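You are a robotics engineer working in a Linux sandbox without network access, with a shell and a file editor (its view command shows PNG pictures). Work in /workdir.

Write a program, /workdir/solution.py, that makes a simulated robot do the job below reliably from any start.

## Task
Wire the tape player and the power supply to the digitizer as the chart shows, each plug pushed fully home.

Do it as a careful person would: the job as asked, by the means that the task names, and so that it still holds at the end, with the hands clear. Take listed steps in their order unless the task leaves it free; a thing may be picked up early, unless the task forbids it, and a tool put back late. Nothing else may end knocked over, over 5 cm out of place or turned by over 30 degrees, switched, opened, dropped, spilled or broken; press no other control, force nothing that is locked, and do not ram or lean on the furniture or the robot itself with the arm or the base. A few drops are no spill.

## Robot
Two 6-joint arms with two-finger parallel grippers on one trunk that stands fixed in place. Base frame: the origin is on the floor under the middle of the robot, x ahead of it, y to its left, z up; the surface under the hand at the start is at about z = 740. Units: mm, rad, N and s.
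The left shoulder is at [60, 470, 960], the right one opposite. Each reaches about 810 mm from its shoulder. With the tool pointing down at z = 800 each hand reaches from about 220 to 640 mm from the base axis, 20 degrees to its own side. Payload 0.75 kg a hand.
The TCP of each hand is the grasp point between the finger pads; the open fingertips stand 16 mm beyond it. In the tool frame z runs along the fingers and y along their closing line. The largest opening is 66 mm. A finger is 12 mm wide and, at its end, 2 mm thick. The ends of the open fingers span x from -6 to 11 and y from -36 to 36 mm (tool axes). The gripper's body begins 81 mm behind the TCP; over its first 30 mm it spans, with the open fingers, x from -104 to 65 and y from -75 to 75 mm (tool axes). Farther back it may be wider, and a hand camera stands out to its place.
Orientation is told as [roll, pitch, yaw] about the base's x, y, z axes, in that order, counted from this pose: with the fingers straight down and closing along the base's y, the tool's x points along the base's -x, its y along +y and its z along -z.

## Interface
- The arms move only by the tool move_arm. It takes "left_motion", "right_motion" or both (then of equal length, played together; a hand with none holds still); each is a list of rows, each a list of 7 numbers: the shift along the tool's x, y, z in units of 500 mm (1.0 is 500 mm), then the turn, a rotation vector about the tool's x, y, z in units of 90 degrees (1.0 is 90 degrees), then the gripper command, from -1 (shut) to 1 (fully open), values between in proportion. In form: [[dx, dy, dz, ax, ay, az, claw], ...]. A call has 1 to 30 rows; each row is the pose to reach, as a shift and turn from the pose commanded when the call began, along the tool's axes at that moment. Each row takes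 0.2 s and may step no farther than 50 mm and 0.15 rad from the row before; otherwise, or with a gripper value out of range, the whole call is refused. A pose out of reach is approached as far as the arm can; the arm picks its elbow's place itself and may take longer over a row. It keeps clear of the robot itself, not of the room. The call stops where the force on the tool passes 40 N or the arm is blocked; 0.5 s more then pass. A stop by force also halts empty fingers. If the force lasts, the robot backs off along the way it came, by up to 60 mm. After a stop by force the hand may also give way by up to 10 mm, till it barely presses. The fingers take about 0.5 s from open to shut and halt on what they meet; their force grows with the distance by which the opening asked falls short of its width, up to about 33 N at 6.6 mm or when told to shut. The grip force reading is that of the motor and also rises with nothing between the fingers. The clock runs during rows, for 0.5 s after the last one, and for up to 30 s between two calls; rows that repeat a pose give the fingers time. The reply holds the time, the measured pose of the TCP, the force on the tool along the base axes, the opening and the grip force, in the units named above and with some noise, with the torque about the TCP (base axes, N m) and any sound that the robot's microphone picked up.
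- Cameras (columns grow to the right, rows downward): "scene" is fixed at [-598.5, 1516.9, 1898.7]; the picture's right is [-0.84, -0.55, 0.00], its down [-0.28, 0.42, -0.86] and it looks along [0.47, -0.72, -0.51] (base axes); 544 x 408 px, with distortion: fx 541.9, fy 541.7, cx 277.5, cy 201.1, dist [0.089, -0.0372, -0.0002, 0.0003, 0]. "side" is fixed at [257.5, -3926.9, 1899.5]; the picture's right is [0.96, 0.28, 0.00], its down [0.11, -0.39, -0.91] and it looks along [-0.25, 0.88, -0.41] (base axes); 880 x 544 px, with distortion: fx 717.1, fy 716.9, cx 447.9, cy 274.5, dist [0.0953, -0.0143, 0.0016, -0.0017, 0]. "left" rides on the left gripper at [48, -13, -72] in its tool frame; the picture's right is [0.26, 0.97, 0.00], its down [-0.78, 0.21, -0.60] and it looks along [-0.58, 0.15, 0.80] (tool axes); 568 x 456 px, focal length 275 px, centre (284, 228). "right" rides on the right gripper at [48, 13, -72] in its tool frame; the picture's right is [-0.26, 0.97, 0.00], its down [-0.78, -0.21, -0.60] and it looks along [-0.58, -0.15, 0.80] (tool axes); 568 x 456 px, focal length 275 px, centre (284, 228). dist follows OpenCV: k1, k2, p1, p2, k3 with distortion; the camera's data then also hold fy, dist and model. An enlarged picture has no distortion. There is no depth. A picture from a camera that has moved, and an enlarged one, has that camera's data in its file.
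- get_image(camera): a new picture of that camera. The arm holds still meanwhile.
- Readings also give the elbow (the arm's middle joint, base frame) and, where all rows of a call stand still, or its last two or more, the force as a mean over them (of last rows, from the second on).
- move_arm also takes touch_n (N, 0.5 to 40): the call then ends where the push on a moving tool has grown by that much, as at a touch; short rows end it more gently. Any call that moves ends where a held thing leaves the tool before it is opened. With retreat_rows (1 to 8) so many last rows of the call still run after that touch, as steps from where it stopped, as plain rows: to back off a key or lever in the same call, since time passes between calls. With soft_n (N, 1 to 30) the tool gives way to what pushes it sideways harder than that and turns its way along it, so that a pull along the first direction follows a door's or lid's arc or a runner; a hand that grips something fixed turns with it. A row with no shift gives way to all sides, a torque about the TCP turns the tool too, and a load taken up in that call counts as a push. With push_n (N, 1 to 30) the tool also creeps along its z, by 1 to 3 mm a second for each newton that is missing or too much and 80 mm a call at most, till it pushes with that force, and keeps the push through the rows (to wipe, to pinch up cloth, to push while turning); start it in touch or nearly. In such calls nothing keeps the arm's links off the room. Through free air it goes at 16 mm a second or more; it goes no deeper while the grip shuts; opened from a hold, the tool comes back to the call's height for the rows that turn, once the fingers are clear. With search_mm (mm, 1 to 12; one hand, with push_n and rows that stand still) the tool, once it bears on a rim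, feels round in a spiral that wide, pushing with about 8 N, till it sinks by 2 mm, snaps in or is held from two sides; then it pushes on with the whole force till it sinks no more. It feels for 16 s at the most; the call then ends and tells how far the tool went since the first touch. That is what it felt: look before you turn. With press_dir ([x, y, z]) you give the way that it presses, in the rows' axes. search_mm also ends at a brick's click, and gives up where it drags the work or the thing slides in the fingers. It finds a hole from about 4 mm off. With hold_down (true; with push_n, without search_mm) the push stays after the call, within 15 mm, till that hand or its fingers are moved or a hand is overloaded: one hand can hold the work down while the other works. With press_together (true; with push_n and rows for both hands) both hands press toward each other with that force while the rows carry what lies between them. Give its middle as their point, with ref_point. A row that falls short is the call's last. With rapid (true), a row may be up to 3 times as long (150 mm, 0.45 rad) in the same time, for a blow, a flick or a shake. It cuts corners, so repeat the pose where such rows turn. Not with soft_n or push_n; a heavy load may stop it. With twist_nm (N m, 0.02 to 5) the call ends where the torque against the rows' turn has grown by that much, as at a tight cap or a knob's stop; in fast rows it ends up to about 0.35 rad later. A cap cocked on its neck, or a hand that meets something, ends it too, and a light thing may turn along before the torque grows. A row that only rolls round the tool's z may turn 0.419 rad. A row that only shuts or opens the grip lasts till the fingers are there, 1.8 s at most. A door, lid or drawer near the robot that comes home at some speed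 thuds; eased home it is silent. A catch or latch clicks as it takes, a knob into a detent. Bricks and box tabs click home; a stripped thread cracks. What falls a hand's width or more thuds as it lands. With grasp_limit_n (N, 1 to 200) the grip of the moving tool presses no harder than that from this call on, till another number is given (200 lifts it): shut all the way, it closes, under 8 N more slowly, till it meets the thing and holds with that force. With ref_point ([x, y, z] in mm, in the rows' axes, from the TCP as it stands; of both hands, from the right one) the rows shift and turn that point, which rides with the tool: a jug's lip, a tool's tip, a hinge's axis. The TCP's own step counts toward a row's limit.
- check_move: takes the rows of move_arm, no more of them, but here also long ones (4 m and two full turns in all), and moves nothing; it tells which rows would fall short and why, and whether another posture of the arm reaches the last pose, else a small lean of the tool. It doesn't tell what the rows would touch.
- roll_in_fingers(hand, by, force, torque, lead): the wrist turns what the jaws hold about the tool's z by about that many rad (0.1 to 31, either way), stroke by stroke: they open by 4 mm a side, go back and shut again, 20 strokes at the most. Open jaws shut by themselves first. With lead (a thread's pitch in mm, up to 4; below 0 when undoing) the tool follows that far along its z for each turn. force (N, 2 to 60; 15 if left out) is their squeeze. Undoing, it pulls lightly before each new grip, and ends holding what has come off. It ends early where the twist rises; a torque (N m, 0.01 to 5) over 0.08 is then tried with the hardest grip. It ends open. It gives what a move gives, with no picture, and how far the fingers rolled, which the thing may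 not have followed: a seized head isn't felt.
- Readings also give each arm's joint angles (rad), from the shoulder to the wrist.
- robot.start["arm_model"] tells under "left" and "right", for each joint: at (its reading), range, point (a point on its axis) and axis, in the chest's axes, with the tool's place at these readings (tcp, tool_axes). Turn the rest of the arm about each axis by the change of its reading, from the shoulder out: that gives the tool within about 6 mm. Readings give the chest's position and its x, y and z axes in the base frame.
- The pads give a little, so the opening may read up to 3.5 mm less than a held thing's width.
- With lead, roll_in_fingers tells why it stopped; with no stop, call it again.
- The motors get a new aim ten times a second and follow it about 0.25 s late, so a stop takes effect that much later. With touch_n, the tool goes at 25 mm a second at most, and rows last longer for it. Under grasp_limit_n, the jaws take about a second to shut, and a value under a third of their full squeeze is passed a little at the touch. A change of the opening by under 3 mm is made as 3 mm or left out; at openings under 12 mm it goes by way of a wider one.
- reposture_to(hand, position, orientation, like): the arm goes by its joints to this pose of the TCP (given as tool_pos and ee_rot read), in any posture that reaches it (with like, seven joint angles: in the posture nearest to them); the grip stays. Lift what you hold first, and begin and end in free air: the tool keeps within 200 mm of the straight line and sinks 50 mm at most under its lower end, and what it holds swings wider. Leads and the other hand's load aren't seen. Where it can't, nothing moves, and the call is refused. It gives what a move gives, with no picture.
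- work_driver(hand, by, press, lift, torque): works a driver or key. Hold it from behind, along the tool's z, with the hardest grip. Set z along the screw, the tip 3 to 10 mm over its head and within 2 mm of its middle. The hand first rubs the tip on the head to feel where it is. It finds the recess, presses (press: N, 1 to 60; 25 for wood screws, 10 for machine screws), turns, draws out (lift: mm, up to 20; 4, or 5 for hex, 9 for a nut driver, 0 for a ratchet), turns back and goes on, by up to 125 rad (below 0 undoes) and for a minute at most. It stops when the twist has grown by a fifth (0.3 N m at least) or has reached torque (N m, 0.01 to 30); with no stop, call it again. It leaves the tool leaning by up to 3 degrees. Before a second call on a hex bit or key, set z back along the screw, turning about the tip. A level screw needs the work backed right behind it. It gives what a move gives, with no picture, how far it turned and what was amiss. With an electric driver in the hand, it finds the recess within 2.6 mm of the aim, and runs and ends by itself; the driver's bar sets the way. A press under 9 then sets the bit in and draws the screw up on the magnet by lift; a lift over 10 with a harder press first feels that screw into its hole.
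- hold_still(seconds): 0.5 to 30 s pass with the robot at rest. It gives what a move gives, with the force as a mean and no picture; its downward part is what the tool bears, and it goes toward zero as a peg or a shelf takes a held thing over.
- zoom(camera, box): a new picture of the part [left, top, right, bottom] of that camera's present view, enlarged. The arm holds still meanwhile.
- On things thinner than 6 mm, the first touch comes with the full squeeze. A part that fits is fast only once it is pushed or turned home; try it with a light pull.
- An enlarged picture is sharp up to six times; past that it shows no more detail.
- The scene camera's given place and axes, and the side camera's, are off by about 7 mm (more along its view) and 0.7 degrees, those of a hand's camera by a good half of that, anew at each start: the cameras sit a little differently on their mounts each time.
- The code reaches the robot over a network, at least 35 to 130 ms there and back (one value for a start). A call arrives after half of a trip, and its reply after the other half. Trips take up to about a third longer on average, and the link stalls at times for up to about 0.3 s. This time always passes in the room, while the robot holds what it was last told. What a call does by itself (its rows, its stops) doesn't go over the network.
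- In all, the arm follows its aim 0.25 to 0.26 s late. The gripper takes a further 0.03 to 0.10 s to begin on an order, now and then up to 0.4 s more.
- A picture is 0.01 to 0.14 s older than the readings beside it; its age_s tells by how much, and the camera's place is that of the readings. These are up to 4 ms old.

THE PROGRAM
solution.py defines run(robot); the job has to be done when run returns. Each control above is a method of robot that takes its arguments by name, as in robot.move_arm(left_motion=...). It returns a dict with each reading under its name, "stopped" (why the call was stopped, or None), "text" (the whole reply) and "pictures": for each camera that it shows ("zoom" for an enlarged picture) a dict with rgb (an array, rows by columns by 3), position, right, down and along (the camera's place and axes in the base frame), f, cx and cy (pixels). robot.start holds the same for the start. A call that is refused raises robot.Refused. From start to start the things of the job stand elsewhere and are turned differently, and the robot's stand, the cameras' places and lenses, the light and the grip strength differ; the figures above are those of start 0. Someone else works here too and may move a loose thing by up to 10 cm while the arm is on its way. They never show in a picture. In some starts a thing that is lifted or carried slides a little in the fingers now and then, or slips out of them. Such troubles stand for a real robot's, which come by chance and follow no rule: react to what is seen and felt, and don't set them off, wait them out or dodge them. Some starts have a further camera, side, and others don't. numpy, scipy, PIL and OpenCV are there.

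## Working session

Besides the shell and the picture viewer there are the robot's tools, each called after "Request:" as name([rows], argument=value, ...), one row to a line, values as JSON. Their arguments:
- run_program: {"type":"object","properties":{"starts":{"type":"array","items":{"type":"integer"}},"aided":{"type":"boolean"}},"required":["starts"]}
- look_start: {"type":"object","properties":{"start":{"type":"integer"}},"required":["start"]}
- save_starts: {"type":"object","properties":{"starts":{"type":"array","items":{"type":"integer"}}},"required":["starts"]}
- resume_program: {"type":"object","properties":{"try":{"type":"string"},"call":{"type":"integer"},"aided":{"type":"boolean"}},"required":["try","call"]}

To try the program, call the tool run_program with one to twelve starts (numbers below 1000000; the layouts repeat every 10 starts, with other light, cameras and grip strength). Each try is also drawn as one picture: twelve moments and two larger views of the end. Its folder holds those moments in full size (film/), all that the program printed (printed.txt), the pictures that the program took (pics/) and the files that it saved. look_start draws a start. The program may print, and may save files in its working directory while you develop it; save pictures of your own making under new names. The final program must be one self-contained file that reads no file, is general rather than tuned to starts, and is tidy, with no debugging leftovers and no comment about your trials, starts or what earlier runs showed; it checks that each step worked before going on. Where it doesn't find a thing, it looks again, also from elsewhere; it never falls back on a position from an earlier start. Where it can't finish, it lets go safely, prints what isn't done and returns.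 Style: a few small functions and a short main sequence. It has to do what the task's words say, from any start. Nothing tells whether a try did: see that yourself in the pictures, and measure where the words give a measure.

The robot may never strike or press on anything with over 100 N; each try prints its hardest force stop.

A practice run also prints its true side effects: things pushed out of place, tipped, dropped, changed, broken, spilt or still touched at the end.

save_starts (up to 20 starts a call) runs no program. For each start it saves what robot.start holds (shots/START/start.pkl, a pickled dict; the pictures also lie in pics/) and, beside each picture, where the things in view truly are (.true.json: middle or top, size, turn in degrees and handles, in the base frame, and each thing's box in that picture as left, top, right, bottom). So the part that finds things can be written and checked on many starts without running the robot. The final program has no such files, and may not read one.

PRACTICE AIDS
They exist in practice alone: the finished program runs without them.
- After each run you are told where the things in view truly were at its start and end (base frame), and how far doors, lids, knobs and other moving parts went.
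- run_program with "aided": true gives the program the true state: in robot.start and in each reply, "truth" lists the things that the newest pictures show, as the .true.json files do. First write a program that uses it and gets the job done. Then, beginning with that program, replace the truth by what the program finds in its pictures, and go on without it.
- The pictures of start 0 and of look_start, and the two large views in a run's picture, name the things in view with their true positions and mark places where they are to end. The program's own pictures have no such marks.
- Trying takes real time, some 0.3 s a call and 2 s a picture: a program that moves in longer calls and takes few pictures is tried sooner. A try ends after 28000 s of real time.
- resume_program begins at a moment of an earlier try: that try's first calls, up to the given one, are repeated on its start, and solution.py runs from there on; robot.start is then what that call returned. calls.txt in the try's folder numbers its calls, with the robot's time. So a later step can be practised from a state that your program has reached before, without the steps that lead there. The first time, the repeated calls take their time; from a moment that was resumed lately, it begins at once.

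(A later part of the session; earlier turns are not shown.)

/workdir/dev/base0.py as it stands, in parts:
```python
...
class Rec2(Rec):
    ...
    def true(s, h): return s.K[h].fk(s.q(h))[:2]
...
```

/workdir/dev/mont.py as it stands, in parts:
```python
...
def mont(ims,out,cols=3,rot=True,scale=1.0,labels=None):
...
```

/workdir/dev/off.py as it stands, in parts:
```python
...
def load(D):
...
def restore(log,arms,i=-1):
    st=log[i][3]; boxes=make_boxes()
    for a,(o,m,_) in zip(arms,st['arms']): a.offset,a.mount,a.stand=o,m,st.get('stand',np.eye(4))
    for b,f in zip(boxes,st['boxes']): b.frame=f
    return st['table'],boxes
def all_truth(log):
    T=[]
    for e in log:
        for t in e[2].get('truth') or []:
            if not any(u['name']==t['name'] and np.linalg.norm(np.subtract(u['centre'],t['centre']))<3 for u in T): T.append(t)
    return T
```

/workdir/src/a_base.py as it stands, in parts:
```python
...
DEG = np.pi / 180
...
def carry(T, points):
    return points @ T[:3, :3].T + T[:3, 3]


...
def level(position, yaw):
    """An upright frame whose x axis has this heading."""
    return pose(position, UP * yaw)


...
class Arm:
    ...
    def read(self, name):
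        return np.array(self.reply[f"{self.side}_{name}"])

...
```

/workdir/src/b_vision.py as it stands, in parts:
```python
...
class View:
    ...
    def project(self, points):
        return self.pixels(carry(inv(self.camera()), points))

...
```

```bash
cd /workdir && cat dev/x4.py dev/build.sh dev/hook.py dev/off.py dev/mont.py dev/fits.py dev/det1.py
```

```text
PAD = np.array([3.5, 0, 10])
def zoom_on(arm, points, margin=12):
    p = (lambda c: 275.4 * c[:, :2] / c[:, 2:] + (284, 228))(carry(inv(arm.tool() @ arm.mount), points))
    lo, hi = np.maximum(p.min(0) - margin, 0), np.minimum(p.max(0) + margin, (568, 456))
    return arm.look((*lo, *hi))
def grip_pose(F, pitch):
    z = 16 * np.cos(pitch) + 8.3 * np.sin(pitch) + 1 - PLUG_RADIUS
    x = -17 + 3.2 / np.cos(pitch) - z * np.tan(pitch)
    return F @ hand((x, 0, z), 0, pitch)
def show(tag, T): note(tag, np.round(twist(T) / spread(1, 1), 2).tolist())
def straight(arm, target, n=3, **k):
    T, q, qs = arm.tool(), arm.joints(), []
    d = twist(inv(T) @ target)
    for t in np.arange(1, n + 1) / n:
        q = arm.solve(moved(T, d * t), q); qs.append(q)
    return arm.move(qs, **k)
def pick(cell, arm, plug, pitch):
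    arm.opening = 40
    cell.travel(cell.use(arm), arm.solve(raised(grip_pose(plug.frame, pitch), 45)))
    best = None
    v = zoom_on(arm, carry(plug.frame, plug.hull()), 30)
    for dx, dy in itertools.product((-6, 0, 6), repeat=2):
        f = Fit(v, plug.outline, plug.frame @ pose((dx, dy, 0)), spread((5, 5, .7), (1, 2, 6)), v.f / 30)
        if best is None or f.count > best.count: best = f
    show(f"hover {best.count} {best.quality:.2f}", inv(plug.frame) @ best.pose())
    plug.frame = upright(best.pose(), cell.table + PLUG_RADIUS)
    G = grip_pose(plug.frame, pitch); arm.opening = 26
    straight(arm, raised(G, 5), stride=10)
    arm.settle(G, PAD, 1.)
    show("at grip", inv(G) @ arm.tool())
    v = zoom_on(arm, carry(plug.frame, plug.hull()))
    f = Fit(v, plug.outline, plug.frame, spread((2, 2, 2), (1, 4, 4)), v.f / 60); show(f"down {f.count} {f.quality:.2f}", inv(plug.frame) @ f.pose())
    arm.opening = 0; arm.send([arm.aim + arm.offset] * 5)
    held0 = held = inv(arm.tool()) @ plug.frame
    for i in range(2):
        held, _ = in_hand(arm, plug, held); show(f"held {arm.read('grip_width')}", inv(held0) @ held)
        if i == 0: straight(arm, raised(G, 60), stride=15)
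    return held
def in_hand(arm, plug, held):
    v = zoom_on(arm, carry(arm.tool() @ held, plug.hull()))
    f = Fit(v, plug.outline, v.tool() @ held, spread((2, 1, 2), (1, 4, 2)), v.f / 60, np.ones_like(v.clear))
    _FITS.append((len(_LOG) - 1, f.relative, f.points, f.good))
    return arm.mount @ f.relative, f
_FITS = []
def see_jack(arm, box, colour, jack, plug, held, play):
    v = arm.look((100, 0, 468, 295))
    clear = v.clear * (1 - cv2.dilate(v.cover([carry(inv(arm.mount) @ held, plug.hull())]), np.ones((5, 5))))
    f = box.fit_jack(v, colour, jack, play, 8, clear)
    _FITS.append((len(_LOG) - 1, f.relative, f.points, f.good))
    return f.pose(), f
def run(robot):
    cell = Cell(robot)
    for arm in cell.arms: cell.park(arm)
    spot_boxes(cell)
    calibrate_arms(cell)
    try: trial(cell, robot)
    finally: _pickle.dump(_FITS, open("fits.pkl", "wb"))
def trial(cell, robot):
    arm, box, colour = cell.arms[1], cell.digitizer, "yellow"
    plug = Plug(colour, level((383, -69, cell.table + PLUG_RADIUS), -98 * DEG) @ pose((12, 0, 0)))
    held = pick(cell, arm, plug, 22 * DEG)
    jack = box.jack(colour)
    def at(x, y=0, z=0): return jack @ pose((x - plug.pin, y, z)) @ inv(held)
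    straight(arm, at(-25, 22, 35), n=5, stride=25)
    new, f = see_jack(arm, box, colour, jack, plug, held, spread(2, .5)); show(f"jack {f.count}", inv(jack) @ new); jack = new
    tip = lambda: carry(held, np.array([plug.pin, 0, 0]))
    def state(tag):
        nonlocal held, jack
        h, f = in_hand(arm, plug, held); dh = twist(inv(held) @ h) / spread(1, 1); held = h
        new, g = see_jack(arm, box, colour, jack, plug, held, spread((3, .7, .3), (.1, .1, .5))); dj = twist(inv(jack) @ new) / spread(1, 1); jack = new
        note(tag, "tip", carry(inv(jack) @ arm.tool(), tip()), "ang", twist(inv(jack) @ arm.tool() @ held)[4:] / DEG, "dh", dh[[0, 1, 2, 4, 5]], "dj", dj[[0, 1, 2, 5]], "F", arm.read("force") @ jack[:3, :3], arm.reply.get("sound", ""))
    straight(arm, at(-10), stride=10); state("near")
    for dy, dz in ((2.5, 0), (0, 2), (0, 0)):
        ok = arm.settle(at(-2, dy, dz), tip(), np.array([1.5, .5, .5]), 8); state(f"set {dy} {dz} {ok}")
        for F in (0, 4):
            straight(arm, at(4, dy, dz), n=1, stride=4, force=jack[:3, 0] * (F + .01)); state(f"poke {F}")
        if carry(inv(jack) @ arm.tool(), tip())[0] > 2: break
        straight(arm, at(-4, dy, dz), n=1, stride=4)
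    for F in (0, 4, 8, 12, 16, 20):
        straight(arm, at(plug.pin), n=1, stride=4, force=jack[:3, 0] * (F + .01)); state(f"push {F}")
    print(arm.reply["text"][-300:])
    straight(arm, arm.tool(), n=1); state("relax")
    arm.opening = 26; arm.send([arm.aim + arm.offset] * 5); state("open")
    straight(arm, raised(arm.tool(), 50), stride=15); arm.look()
#!/bin/bash
# build.sh [experiment file]  -> solution.py with development hooks
cd /workdir; cat src/*.py $1 dev/hook.py > solution.py; python3 -m py_compile solution.py && wc -l solution.py; date


# ======== development hooks
import pickle as _pickle, traceback as _tb
np.set_printoptions(precision=1, suppress=True, linewidth=220, legacy="1.25")
_LOG = []


def note(*a):
    def f(x):
        if isinstance(x, (float, np.floating)): return round(float(x), 2)
        if isinstance(x, (list, tuple)): return type(x)(f(y) for y in x)
        return x
    print(f"[{len(_LOG) - 1}]", *[str(f(x)).replace("array", "") for x in a])


class _Spy:
    def __init__(self, robot):
        self._r, self.start, self.Refused, self.cell = robot, robot.start, robot.Refused, None
        _LOG.append(("start", {}, robot.start))

    def __getattr__(self, name):
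        def call(**k):
            o = getattr(self._r, name)(**k)
            c = _CELLS[-1] if _CELLS else None
            _LOG.append((name, k, o, c and dict(arms=[(a.offset.copy(), a.mount.copy(), a.aim.copy()) for a in c.arms], table=c.table, stand=c.arms[0].stand.copy(), boxes=[None if b.frame is None else b.frame.copy() for b in c.boxes])))
            return o
        return call


_CELLS = []
_cell_init = Cell.__init__
def _init(self, robot):
    _cell_init(self, robot); _CELLS.append(self)
Cell.__init__ = _init
_run = run


def run(robot):
    try:
        _run(_Spy(robot))
    finally:
        _pickle.dump(_LOG, open("log.pkl", "wb"))
"offline helpers: load the program and logged views"
import glob,pickle,sys,types,os,time
sys.path.insert(0,'/workdir/dev')
exec('\n'.join(open(f).read() for f in sorted(glob.glob('/workdir/src/*.py'))))
from mont import mont
np.set_printoptions(precision=2,suppress=True,linewidth=200)
def load(D):
    D=D if '/' in D else glob.glob(f'/workdir/runs/{D}_*')[0]
    log=pickle.load(open(D+'/log.pkl','rb')); rob=types.SimpleNamespace(start=log[0][2])
    arms=[Arm(rob,s) for s in ('left','right')]; V=[]
    for i,(n,k,o,*rest) in enumerate(log[1:]):
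        if 'left_tool_pos' in o:
            for a in arms: a.reply=o
        if n in('get_image','zoom') and k['camera'] in ('left','right'):
            a=arms[k['camera']=='right']; v=View(a,list(o['pictures'].values())[0]); v.i=i+1; v.truth=o.get('truth'); v.zoom=n=='zoom'; v.tag=rest; V.append(v)
    return log,arms,V
def draw(v,fits=(),mask=True,s=2):
    im=cv2.resize(v.rgb,None,fx=s,fy=s,interpolation=cv2.INTER_CUBIC)
    if mask: cv2.drawContours(im,cv2.findContours(cv2.resize(v.clear,None,fx=s,fy=s),cv2.RETR_LIST,cv2.CHAIN_APPROX_NONE)[0],-1,(0,255,255),1)
    for f in fits:
        if not f.count: continue
        for p,g in zip(v.pixels(carry(f.relative,f.points)),f.good): cv2.circle(im,tuple(np.round((p+.5)*s*4-2).astype(int)),6,(0,255,0) if g else (255,0,255),-1,cv2.LINE_AA,2)
    return im
import json,re
def restore(log,arms,i=-1):
    st=log[i][3]; boxes=make_boxes()
    for a,(o,m,_) in zip(arms,st['arms']): a.offset,a.mount,a.stand=o,m,st.get('stand',np.eye(4))
    for b,f in zip(boxes,st['boxes']): b.frame=f
    return st['table'],boxes
def all_truth(log):
    T=[]
    for e in log:
        for t in e[2].get('truth') or []:
            if not any(u['name']==t['name'] and np.linalg.norm(np.subtract(u['centre'],t['centre']))<3 for u in T): T.append(t)
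    return T
import sys,cv2,numpy as np
def mont(ims,out,cols=3,rot=True,scale=1.0,labels=None):
    a=[]
    for i,f in enumerate(ims):
        x=cv2.imread(f) if isinstance(f,str) else np.ascontiguousarray(f[...,::-1])
        if rot: x=cv2.rotate(x,cv2.ROTATE_180)
        s=min(568/x.shape[1],456/x.shape[0])*scale
        x=cv2.resize(x,None,fx=s,fy=s,interpolation=cv2.INTER_AREA)
        c=np.zeros((int(456*scale)+1,int(568*scale)+1,3),np.uint8); c[:x.shape[0],:x.shape[1]]=x
        t=labels[i] if labels else (f.split('/')[-1][:-4] if isinstance(f,str) else str(i))
        cv2.putText(c,t,(3,14),0,.5,(255,0,255),1); a.append(c)
    while len(a)%cols: a.append(a[0]*0)
    cv2.imwrite(out,np.vstack([np.hstack(a[i:i+cols]) for i in range(0,len(a),cols)]))
if __name__=='__main__':
    mont(sys.argv[3:],'/workdir/tmp/m0.png',int(sys.argv[1]),scale=float(sys.argv[2]))
# fits.py run_dir first last [cols scale] : pictures of the log with the logged fits drawn
exec(open('/workdir/dev/off.py').read())
D=sys.argv[1]; log=pickle.load(open(D+'/log.pkl','rb')); F=pickle.load(open(D+'/fits.pkl','rb'))
want=eval('['+sys.argv[2]+']'); want=[j for w in want for j in (w if isinstance(w,range) else [w])]
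ims=[];lab=[]
for i in want:
    if i>=len(log) or log[i][0] not in('zoom','get_image'): continue
    p=list(log[i][2]['pictures'].values())[0]; im=cv2.resize((255*(p['rgb']/255.)**.75).astype(np.uint8),None,fx=2,fy=2)
    for j,rel,pts,good in F:
        if j!=i: continue
        c=carry(rel,pts); px=np.array([p['cx'],p['cy']])+p['f']*c[:,:2]/c[:,2:]
        for u,g in zip(px,good): cv2.circle(im,tuple(np.round(u*8-2).astype(int)),10,(0,255,0) if g else (255,0,255),-1,cv2.LINE_AA,2)
    ims.append(im); lab.append(str(i))
mont(ims,'/workdir/tmp/m0.png',int(sys.argv[3]) if len(sys.argv)>3 else 4,scale=float(sys.argv[4]) if len(sys.argv)>4 else .8,labels=lab)
exec(open('/workdir/dev/off.py').read())
R=[];ims=[];labs=[]
for s in range(10):
    log,arms,V=load(f'/workdir/runs/008_start{s}'); table,boxes=restore(log,arms); T=all_truth(log)
    ts=[t for t in T if t['name']=='power supply'][0]; boxes[2].frame=level((*ts['centre'][:2],table),(ts['yaw']+90)*DEG)@pose((-70,0,0))
    T=[t for t in T if t['name'].endswith('plug')]; hit=[0]*len(T); t0=time.time(); n=0
    for v in V:
        if v.i<55 or not v.zoom: continue
        v.clear=v.finger_free(1.5); P=Plan(v,table,boxes); F=[p for c in P.colours for p in P.plugs(c)]; n+=1
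        vis=[k for k,t in enumerate(T) if P.at(P.valid,np.array(t['centre'])+patch((-30,0,30),(-30,0,30))).mean()>.99]
        for p in F:
            c=carry(p.frame,np.array([-12.,0,0])); d=[np.linalg.norm(c-t['centre'])+1e3*(t['name'].split()[0]!=p.colour) for t in T]; k=np.argmin(d)
            ok=d[k]<25; lead=[t for t in all_truth(log) if t['name']==p.colour+' lead'][0]
            dirok=(c-lead['centre'])@p.frame[:3,0]>0
            R.append((s,v.i,p.colour,ok,dirok,p.fit.count,p.fit.quality,p.score,0,p.frame[2,3]-table))
            if ok and dirok and p.fit.quality+p.score>1.3:
                hit[k]+=1
                if k in vis: vis.remove(k)
            if (p.fit.quality+p.score>1.15 and not(ok and dirok)) or (ok and dirok and p.fit.quality<.55):
                im=cv2.getRectSubPix(draw(v,[p.fit]),(284,228),tuple(2*v.project(c))); ims.append(im); labs.append(f'{s} {int(ok)}{int(dirok)} {p.colour} s{p.score:.2f} q{p.fit.quality:.2f}')
        if vis:
            print('missed',s,v.i,[T[k]['name'] for k in vis],[(p.colour,p.fit.count,round(p.fit.quality,2),round(float(p.score),2)) for p in F]); im=P.rgb.copy()
            for m,c in zip([m>.5 for m in P.colours.values()],[(0,0,255),(0,255,0),(0,255,255),(255,0,255)]): cv2.drawContours(im,cv2.findContours(m.astype(np.uint8),cv2.RETR_LIST,cv2.CHAIN_APPROX_NONE)[0],-1,c,1)
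            for k in vis: labs.append('miss'); ims.append(cv2.getRectSubPix(im,(140,112),tuple(np.array(T[k]['centre'][:2])-P.origin)))
    print(s,hit,'%.2f s/view'%((time.time()-t0)/n))
for ok in (True,False):
    A=np.array([r[5:] for r in R if (r[3] and r[4])==ok]); print(ok,len(A)); print(np.percentile(A,[0,2,10,50,90,98,100],axis=0))
if ims: mont(ims[:32],'/workdir/tmp/m0.png',8,rot=False,scale=.4,labels=labs)
```

View /workdir/start0/pics/000_scene.png

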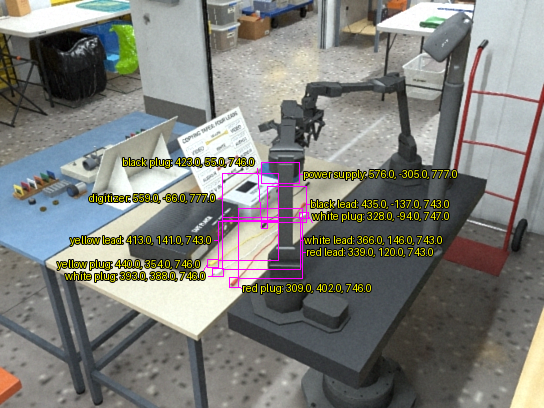

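```bash
cd /workdir; cat runs/011_start0/printed.txt | cut -c1-260; ls runs/011_start0 shots/0 shots/0/*; python3 -c "
import json,glob
for f in glob.glob('shots/3/**/*scene*.true.json',recursive=True):
    d=json.load(open(f))
    for t in (d if isinstance(d,list) else d.get('things',d)): print(t)
"
```

```text
[60] calibration 45 2.56 7.81 740.33 [-0.1 -0.1] [(([-0. ,  0.2, -0.4, -0.5,  1.4,  0. ]), ([-0.4, -0.4,  1.2,  0.1,  0. ,  0. ])), (([ 0.5,  0.1, -0.1, -1. , -0.3, -2.6]), ([ 2.7, -0.7, -0.9,  0.3,  0.3,  0. ]))]
[62] hover 94 0.90 [1.26, 0.29, -0.08, -0.0, 1.45, 0.5]
[65] at grip [0.82, 0.05, -0.1, -0.15, 0.26, -0.13]
[66] down 90 0.88 [-0.73, 0.09, 0.77, -0.0, -0.58, 0.35]
[68] held 11.5 [-0.67, 0.7, 0.21, 0.0, -1.08, 0.31]
[70] held 11.5 [-0.49, 0.7, 0.06, -0.0, -1.05, 0.42]
[72] jack 36 [1.21, -1.86, 0.16, 0.4, -0.13, 0.24]
[75] near tip [-11.1  -2.1  -0.2] ang [ 0.2 -0.3] dh [-0.2 -0.1  0.1  0.1 -0.4] dj [-0.5  2.2 -0.1 -0.2] F [6.4 8.2 0. ] 
[83] set 2.5 0 True tip [-1.   3.1  0.4] ang [-0.2  0.1] dh [-0.   0.1  0.  -0.1  0.2] dj [-0.4 -0.3 -0.   0. ] F [ 6.7  9.3 -3.9] 
[86] poke 0 tip [-1.   3.6 -2.5] ang [0.4 0.2] dh [ 0.   0.  -0.  -0.1  0.1] dj [0.7 0.2 0.1 0.1] F [-13.5 -13.7   2.9] 
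[89] poke 4 tip [-0.3  5.6 -2.5] ang [0.4 0. ] dh [ 0.  0. -0. -0.  0.] dj [-0.2 -0.1 -0.1  0.1] F [-0.8  9.7 -0.1] 
[93] set 0 2 True tip [-1.2 -0.2  2.3] ang [0.1 0.3] dh [-0.1  0.   0.1  0.1  0. ] dj [-0.7  0.3 -0.1 -0.3] F [10.1 13.9 -4.1] 
[96] poke 0 tip [2.2 0.  0.8] ang [-1.1  0.6] dh [ 0.5 -0.1 -0.2 -1.3  0.3] dj [ 0.3 -0.1  0.  -0. ] F [ -8.6 -10.4   1.8] 
[99] poke 4 tip [2.5 0.1 0.8] ang [ 1.6 -0.1] dh [-0.8  0.2  0.4  1.7 -0.3] dj [0.1 0.  0.  0. ] F [-13.1 -10.7   0.6] 
[102] push 0 tip [8.  0.1 0.5] ang [-0.8 -0.4] dh [ 0.1 -0.3  0.3 -1.7 -0.5] dj [ 0.1  0.2  0.2 -0.5] F [-19.9 -19.8   7.5] 
[105] push 4 tip [ 8.7 -0.   0.2] ang [-0.2 -0.3] dh [ 0.1 -0.   0.1 -0.7  0.1] dj [ 0.1 -0.   0.1 -0. ] F [-23.9 -19.7   5.2] 
[108] push 8 tip [9.1 0.1 0.4] ang [0.3 0.1] dh [-0.1  0.1  0.1 -0.1  0.1] dj [ 0.3  0.2  0.  -0.1] F [-24.5 -15.1   3.4] 
[111] push 12 tip [14.3  0.4  0.4] ang [-2.1  0.8] dh [-0.1  0.2  0.6 -1.9  0.4] dj [ 1.   0.4  0.1 -0.1] F [-13.6  -0.8   1.6] 
[114] push 16 tip [14.3  0.6  0.2] ang [-0.7  0.7] dh [-0.   0.  -0.   0.   0.1] dj [0.9 0.3 0.1 0. ] F [-15.6   2.7   2.4] 
[118] push 20 tip [ 34.8 -15.9   0.2] ang [-0.1 -0.6] dh [-0.1  0.1 -0.5  1.4  0.4] dj [-0.7  0.  -0.  -0. ] F [ 1.7 13.5 -4.6] 
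_finger_force: 33.4
right_joint angles: [0.89, 1.127, 0.0, 0.599, -0.25, 1.234, 1.011]
right_elbow: [247.1, -239.9, 1035.1]
right joints allow a turn about the tool's z of: [1.92, -4.014]
chest position: [-0.2, 0.0, 959.9]
chest axes: [[1.0, 0.0, 0.0001], [0.0, 1.0, -0.0001], [-0.0001, 0.0001, 1.0]]
[121] relax tip [ 34.4 -16.4   0.5] ang [ 0.2 -0.4] dh [ 0.1 -0.  -0.1 -0.1  0. ] dj [-0.5  0.  -0.  -0. ] F [ -9.8 -11.5  -3.4] 
[124] open tip [ 36.7 -16.3   0.6] ang [-1.1 -0.6] dh [-0.8 -0.6 -0.4 -1.1 -0.3] dj [-2.3 -0.  -0.1 -0. ] F [5.  6.4 0.1] 
shots/0/start.pkl

runs/011_start0:
calls.txt
film
film.png
fits.pkl
log.pkl
pics
printed.txt
solution.py

shots/0:
pics
start.pkl

shots/0/pics:
000_left.json
000_left.png
000_left.true.json
000_right.json
000_right.png
000_right.true.json
000_scene.json
000_scene.png
000_scene.true.json
000_side.json
000_side.png
000_side.true.json
{'name': 'yellow lead', 'centre': [551.0, 146.0, 746.0], 'corners': [[698.0, 258.0, 746.0], [698.0, 258.0, 746.0], [376.0, 90.0, 752.0], [376.0, 90.0, 752.0]], 'top_z': 755.0, 'box': [175, 242, 288, 325]}
{'name': 'yellow plug', 'centre': [716.0, 274.0, 746.0], 'size': [13.0, 13.0, 52.0], 'yaw': -48.0, 'tilt': 90, 'foot_top_z': [738.0, 755.0], 'box': [160, 325, 176, 343]}
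{'name': 'yellow plug', 'centre': [353.0, 89.0, 748.0], 'size': [13.0, 13.0, 52.0], 'yaw': 105.0, 'tilt': 80, 'foot_top_z': [735.0, 762.0], 'box': [288, 239, 306, 244]}
{'name': 'white lead', 'centre': [413.0, 109.0, 743.0], 'corners': [[603.0, 221.0, 747.0], [603.0, 221.0, 747.0], [225.0, -6.0, 746.0], [225.0, -6.0, 746.0]], 'top_z': 747.0, 'box': [212, 206, 333, 304]}
{'name': 'white plug', 'centre': [624.0, 232.0, 747.0], 'size': [13.0, 13.0, 52.0], 'yaw': -71.0, 'tilt': 89, 'foot_top_z': [739.0, 755.0], 'box': [195, 302, 213, 316]}
{'name': 'white plug', 'centre': [205.0, -19.0, 746.0], 'size': [13.0, 13.0, 52.0], 'yaw': 123.0, 'tilt': 90, 'foot_top_z': [739.0, 754.0], 'box': [331, 196, 344, 207]}
{'name': 'red lead', 'centre': [469.0, 135.0, 744.0], 'corners': [[670.0, 298.0, 746.0], [670.0, 298.0, 746.0], [286.0, -43.0, 746.0], [286.0, -43.0, 746.0]], 'top_z': 750.0, 'box': [189, 199, 309, 338]}
{'name': 'red plug', 'centre': [688.0, 314.0, 746.0], 'size': [13.0, 13.0, 52.0], 'yaw': 131.0, 'tilt': 90, 'foot_top_z': [739.0, 754.0], 'box': [174, 337, 190, 356]}
{'name': 'red plug', 'centre': [274.0, -64.0, 746.0], 'size': [13.0, 13.0, 52.0], 'yaw': -31.0, 'tilt': 90, 'foot_top_z': [739.0, 754.0], 'box': [307, 187, 314, 200]}
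{'name': 'black lead', 'centre': [361.0, 22.0, 744.0], 'corners': [[291.0, -132.0, 746.0], [438.0, 172.0, 746.0], [438.0, 172.0, 746.0], [291.0, -132.0, 746.0]], 'top_z': 746.0, 'box': [272, 177, 300, 273]}
{'name': 'black plug', 'centre': [451.0, 189.0, 746.0], 'size': [13.0, 13.0, 48.0], 'yaw': 143.0, 'tilt': 90, 'foot_top_z': [739.0, 754.0], 'box': [264, 273, 273, 289]}
{'name': 'black plug', 'centre': [281.0, -151.0, 746.0], 'size': [13.0, 13.0, 48.0], 'yaw': -27.0, 'tilt': 90, 'foot_top_z': [739.0, 754.0], 'box': [298, 165, 304, 177]}
{'name': 'digitizer', 'centre': [496.0, -163.0, 777.0], 'size': [240.0, 140.0, 75.0], 'yaw': -130.0, 'tilt': 0, 'foot_top_z': [740.0, 815.0], 'box': [183, 130, 269, 219]}
{'name': 'power supply', 'centre': [326.0, -291.0, 777.0], 'size': [110.0, 140.0, 75.0], 'yaw': -143.0, 'tilt': 0, 'foot_top_z': [740.0, 815.0], 'box': [247, 110, 306, 161]}
{'name': 'wiring chart', 'centre': [531.0, -434.0, 882.0], 'size': [420.0, 162.0, 284.0], 'yaw': -140.0, 'tilt': 0, 'foot_top_z': [740.0, 1024.0], 'box': [122, 2, 255, 167]}
```

```bash
cd /workdir && cat > dev/lay.py <<'EOF'
"true layouts, for planning offline"
def layout(s):
    T=[]
    src=[json.load(open(f)) for f in glob.glob(f'/workdir/shots/{s}/pics/*.true.json')+glob.glob(f'/workdir/shots/{s+10}/pics/*.true.json')]
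    src=[t for d in src for t in (d if isinstance(d,list) else d.get('things',d))]
    log=pickle.load(open(f'/workdir/runs/008_start{s}/log.pkl','rb'))
    for t in src+all_truth(log):
        if not any(u['name']==t['name'] and np.linalg.norm(np.subtract(u['centre'],t['centre']))<20 for u in T): T.append(t)
    return T
if __name__=='__main__':
    L={s:layout(s) for s in range(10)}
    pickle.dump(L,open('/workdir/tmp/layouts.pkl','wb'))
    ims=[]
    for s,T in L.items():
        im=np.full((520,620,3),200,np.uint8); P=lambda p:(int(310-p[1]*.5),int(480-p[0]*.5))
        cv2.rectangle(im,P((180,600)),P((-60,-600)),(90,90,90),-1)
        for y in (-309,309): cv2.circle(im,P((60,y)),6,(0,0,0),-1)
        for t in T:
            n=t['name']; col={'yellow':(0,200,255),'white':(255,255,255),'red':(0,0,255),'black':(0,0,0)}.get(n.split()[0],(120,60,0))
            if n.endswith('lead'): continue
            F=level(t['centre'],t['yaw']*DEG)
            if n.endswith('plug'):
                lead=[u for u in T if u['name']==n.split()[0]+' lead'][0]; d=F[:3,1]*np.sign(F[:3,1]@(np.array(t['centre'])-lead['centre']))
                c=np.array(t['centre']); cv2.arrowedLine(im,P(c-26*d),P(c+26*d),col,3,tipLength=.3)
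                o=[u for u in T if u['name']==n and u is not t]
                if o: cv2.line(im,P(c),P(o[0]['centre']),col,1)
            else:
                cv2.polylines(im,[np.array([P(carry(F,np.array([a*t['size'][0]/2,b*t['size'][1]/2,0]))) for a,b in((1,1),(1,-1),(-1,-1),(-1,1))])],True,col,2)
        cv2.putText(im,str(s),(5,20),0,.7,(255,0,255),2); ims.append(im)
        print(s,sum(t['name'].endswith('plug') for t in T),[(t['name'][:4],[int(v) for v in t['centre'][:2]],t['yaw']+90) for t in T if not t['name'].endswith(('plug','lead'))])
    ims+=[im*0]*2
    cv2.imwrite('/workdir/tmp/m0.png',cv2.resize(np.vstack([np.hstack(ims[i:i+4]) for i in (0,4,8)]),None,fx=.8,fy=.8,interpolation=cv2.INTER_AREA))
EOF
python3 -c "
exec(open('dev/off.py').read()); exec(open('dev/lay.py').read())
log,arms,V=load('/workdir/runs/008_start0')
for a in arms: print(a.shoulder,a.points,a.axes,a.limits,a.home,a.given_mount)
"
```

```text
0 8 [('digi', [559, -66], 2.0), ('powe', [576, -305], -16.0), ('tape', [619, 282], 7.0), ('wiri', [776, -153], 1.0)]
1 8 [('powe', [514, -343], -28.0), ('digi', [563, -119], -4.0), ('tape', [614, 219], -1.0), ('wiri', [793, -204], 1.0)]
2 8 [('digi', [477, -202], -40.0), ('powe', [351, -370], -42.0), ('wiri', [544, -487], -45.0), ('tape', [760, -11], -40.0)]
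3 8 [('digi', [496, -163], -40.0), ('powe', [326, -291], -53.0), ('wiri', [531, -434], -50.0), ('tape', [792, 26], -37.0)]
4 8 [('digi', [459, -216], -41.0), ('powe', [286, -383], -59.0), ('wiri', [508, -461], -51.0), ('tape', [753, -41], -44.0)]
5 8 [('digi', [502, -199], -48.0), ('powe', [382, -387], -61.0), ('tape', [741, 35], -45.0), ('wiri', [651, -392], -44.0)]
6 8 [('powe', [554, -305], -25.0), ('digi', [605, -76], 8.0), ('tape', [624, 257], 2.0), ('wiri', [827, -228], 0.0)]
7 8 [('tape', [659, 260], -3.0), ('digi', [600, -69], 2.0), ('powe', [583, -289], -1.0), ('wiri', [839, -192], 5.0)]
8 8 [('digi', [492, -325], -51.0), ('powe', [349, -464], -44.0), ('wiri', [573, -569], -44.0), ('tape', [771, -120], -49.0)]
9 8 [('powe', [544, -271], 1.0), ('digi', [595, -70], 0.0), ('tape', [632, 264], -1.0), ('wiri', [825, -193], -10.0)]
[ 59.9 469.9 959.9] [[  59.9  469.9  911.9]
 [  59.9  469.9  959.9]
 [ 119.1  367.8 1242.1]
 [ 218.4  196.4 1269.7]
 [ 268.1  110.8 1283.6]
 [ 267.4  111.9 1178.9]] [[ 0.    0.   -1.  ]
 [ 0.87  0.5   0.  ]
 [ 0.87  0.5   0.  ]
 [-0.5   0.86 -0.14]
 [ 0.87  0.5   0.  ]
 [ 0.01 -0.01  1.  ]] [[-3.05  3.05]
 [-1.82  1.22]
 [ 0.03  3.11]
 [-3.05  3.05]
 [-1.83  2.2 ]
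 [-3.05  3.05]] [ 1.05  0.2   1.23 -0.    1.72  1.04] [[  0.26  -0.78  -0.58  47.53]
 [  0.97   0.21   0.15 -12.8 ]
 [  0.    -0.6    0.8  -72.31]
 [  0.     0.     0.     1.  ]]
[  59.9 -470.1  959.9] [[  59.9 -470.1  911.8]
 [  59.9 -470.1  959.9]
 [ 140.2 -369.8 1237.5]
 [ 264.8 -214.2 1252.8]
 [ 327.1 -136.3 1260.4]
 [ 326.5 -137.2 1155.7]] [[ 0.    0.    1.  ]
 [-0.78  0.62  0.  ]
 [-0.78  0.62  0.  ]
 [ 0.62  0.78  0.08]
 [-0.78  0.63 -0.  ]
 [-0.01 -0.01 -1.  ]] [[-3.05  3.05]
 [-1.82  1.22]
 [ 0.03  3.11]
 [-3.05  3.05]
 [-1.83  2.2 ]
 [-3.05  3.05]] [ 0.9   0.24  1.26 -0.    1.66  0.89] [[ -0.25  -0.78  -0.58  49.04]
 [  0.97  -0.2   -0.15  13.04]
 [ -0.    -0.6    0.8  -72.68]
 [  0.     0.     0.     1.  ]]
```

View /workdir/tmp/m0.png

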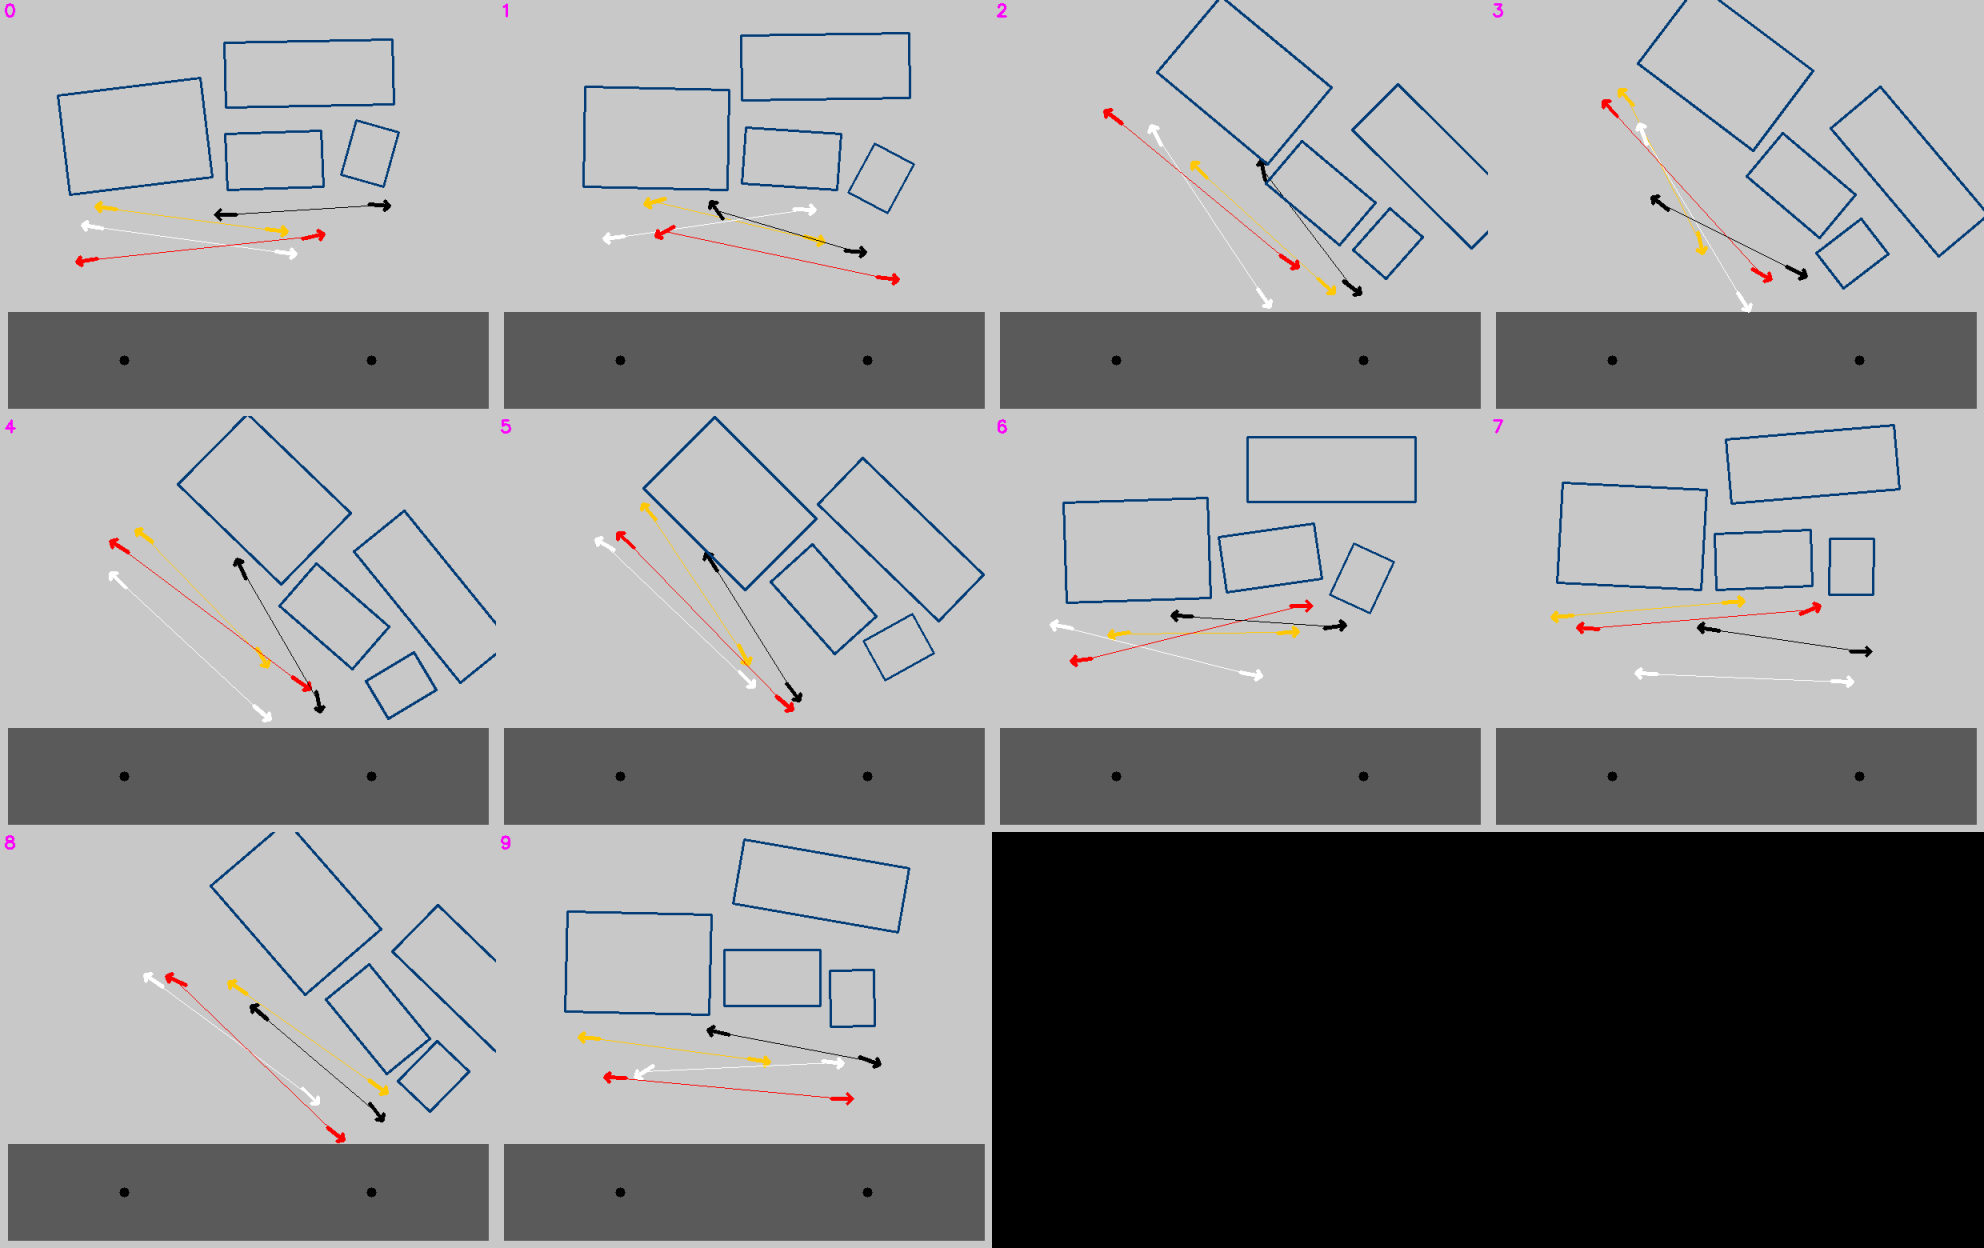

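```bash
cd /workdir && python3 -c "
exec(open('dev/off.py').read())
L=pickle.load(open('tmp/layouts.pkl','rb'))
for s,T in L.items():
    print(s,[(t['name'][0],[int(v) for v in t['centre']],t['tilt']) for t in T if t['name'].endswith('plug')])
for s in (2,5):
    for t in L[s]:
        if t['name'].startswith('black'): print(t)
ims=[]
for s in (2,5):
    log,arms,V=load(f'/workdir/runs/008_start{s}'); table,boxes=restore(log,arms)
    c=[t for t in L[s] if t['name']=='black plug']; c=max(c,key=lambda t:t['centre'][0])['centre']
    n=0
    for v in V[::-1]:
        p=v.project(np.array(c))
        if v.zoom and (p>60).all() and (p<v.size-60).all() and n<3: ims.append(v.rgb); n+=1
mont(ims,'tmp/m0.png',3)
"
```

```text
0 [('y', [440, 354, 746], 90), ('y', [384, -71, 746], 90), ('w', [393, 388, 746], 90), ('w', [328, -94, 747], 89), ('r', [309, 402, 746], 90), ('r', [369, -163, 746], 90), ('b', [423, 55, 746], 90), ('b', [447, -328, 746], 90)]
1 [('y', [456, 222, 746], 90), ('y', [362, -175, 746], 90), ('w', [366, 324, 746], 90), ('w', [436, -151, 746], 90), ('r', [381, 197, 747], 89), ('r', [264, -359, 746], 90), ('b', [434, 68, 747], 89), ('b', [331, -278, 746], 90)]
2 [('y', [534, 101, 746], 90), ('y', [245, -215, 746], 90), ('w', [621, 209, 747], 89), ('w', [215, -60, 746], 90), ('r', [667, 316, 746], 90), ('r', [306, -123, 746], 90), ('b', [534, -58, 746], 90), ('b', [241, -280, 746], 90)]
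3 [('y', [716, 274, 746], 90), ('y', [353, 89, 748], 80), ('w', [624, 232, 747], 89), ('w', [205, -19, 746], 90), ('r', [688, 314, 746], 90), ('r', [274, -64, 746], 90), ('b', [451, 189, 746], 90), ('b', [281, -151, 746], 90)]
4 [('y', [660, 259, 746], 90), ('y', [356, -36, 746], 90), ('w', [549, 324, 746], 90), ('w', [218, -35, 746], 90), ('r', [633, 321, 746], 90), ('r', [292, -133, 746], 90), ('b', [577, 16, 746], 90), ('b', [246, -176, 746], 90)]
5 [('y', [720, 237, 746], 90), ('y', [363, 1, 746], 90), ('w', [638, 347, 746], 90), ('w', [302, -7, 746], 90), ('r', [649, 295, 746], 90), ('r', [242, -101, 746], 90), ('b', [595, 81, 746], 90), ('b', [270, -123, 746], 90)]
6 [('y', [415, 302, 746], 90), ('y', [419, -120, 746], 90), ('w', [434, 445, 746], 90), ('w', [314, -27, 746], 90), ('r', [350, 396, 746], 90), ('r', [486, -153, 746], 90), ('b', [460, 144, 746], 90), ('b', [433, -237, 746], 90)]
7 [('y', [459, 433, 746], 90), ('y', [495, 7, 746], 90), ('w', [316, 223, 746], 90), ('w', [296, -265, 746], 90), ('r', [429, 369, 746], 90), ('r', [475, -185, 746], 90), ('b', [427, 67, 746], 90), ('b', [371, -312, 746], 90)]
8 [('y', [570, 25, 746], 90), ('y', [323, -325, 746], 90), ('w', [588, 235, 746], 90), ('w', [300, -156, 746], 90), ('r', [588, 179, 746], 90), ('r', [205, -219, 746], 90), ('b', [508, -29, 746], 90), ('b', [260, -321, 746], 90)]
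9 [('y', [445, 386, 746], 90), ('y', [389, -37, 746], 90), ('w', [361, 249, 746], 90), ('w', [384, -222, 746], 90), ('r', [346, 321, 746], 90), ('r', [293, -245, 746], 90), ('b', [459, 63, 746], 90), ('b', [388, -314, 746], 90)]
{'name': 'black lead', 'centre': [370.0, -141.0, 743.0], 'corners': [[512.0, -62.0, 746.0], [512.0, -62.0, 746.0], [254.0, -262.0, 746.0], [254.0, -262.0, 746.0]], 'top_z': 746.0, 'box': [361, 220, 458, 293]}
{'name': 'black plug', 'centre': [534.0, -58.0, 746.0], 'size': [13.0, 13.0, 48.0], 'yaw': -79.0, 'tilt': 90, 'foot_top_z': [739.0, 754.0], 'box': [337, 291, 361, 301]}
{'name': 'black plug', 'centre': [241.0, -280.0, 746.0], 'size': [13.0, 13.0, 48.0], 'yaw': 143.0, 'tilt': 90, 'foot_top_z': [739.0, 754.0]}
{'name': 'black lead', 'centre': [431.0, -19.0, 743.0], 'corners': [[577.0, 69.0, 746.0], [577.0, 69.0, 746.0], [287.0, -109.0, 746.0], [287.0, -109.0, 746.0]], 'top_z': 746.0, 'box': [397, 294, 541, 337]}
{'name': 'black plug', 'centre': [595.0, 81.0, 746.0], 'size': [13.0, 13.0, 48.0], 'yaw': -56.0, 'tilt': 90, 'foot_top_z': [739.0, 754.0], 'box': [374, 334, 398, 345]}
{'name': 'black plug', 'centre': [270.0, -123.0, 746.0], 'size': [13.0, 13.0, 48.0], 'yaw': 127.0, 'tilt': 90, 'foot_top_z': [739.0, 754.0], 'box': [539, 287, 557, 296]}
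```

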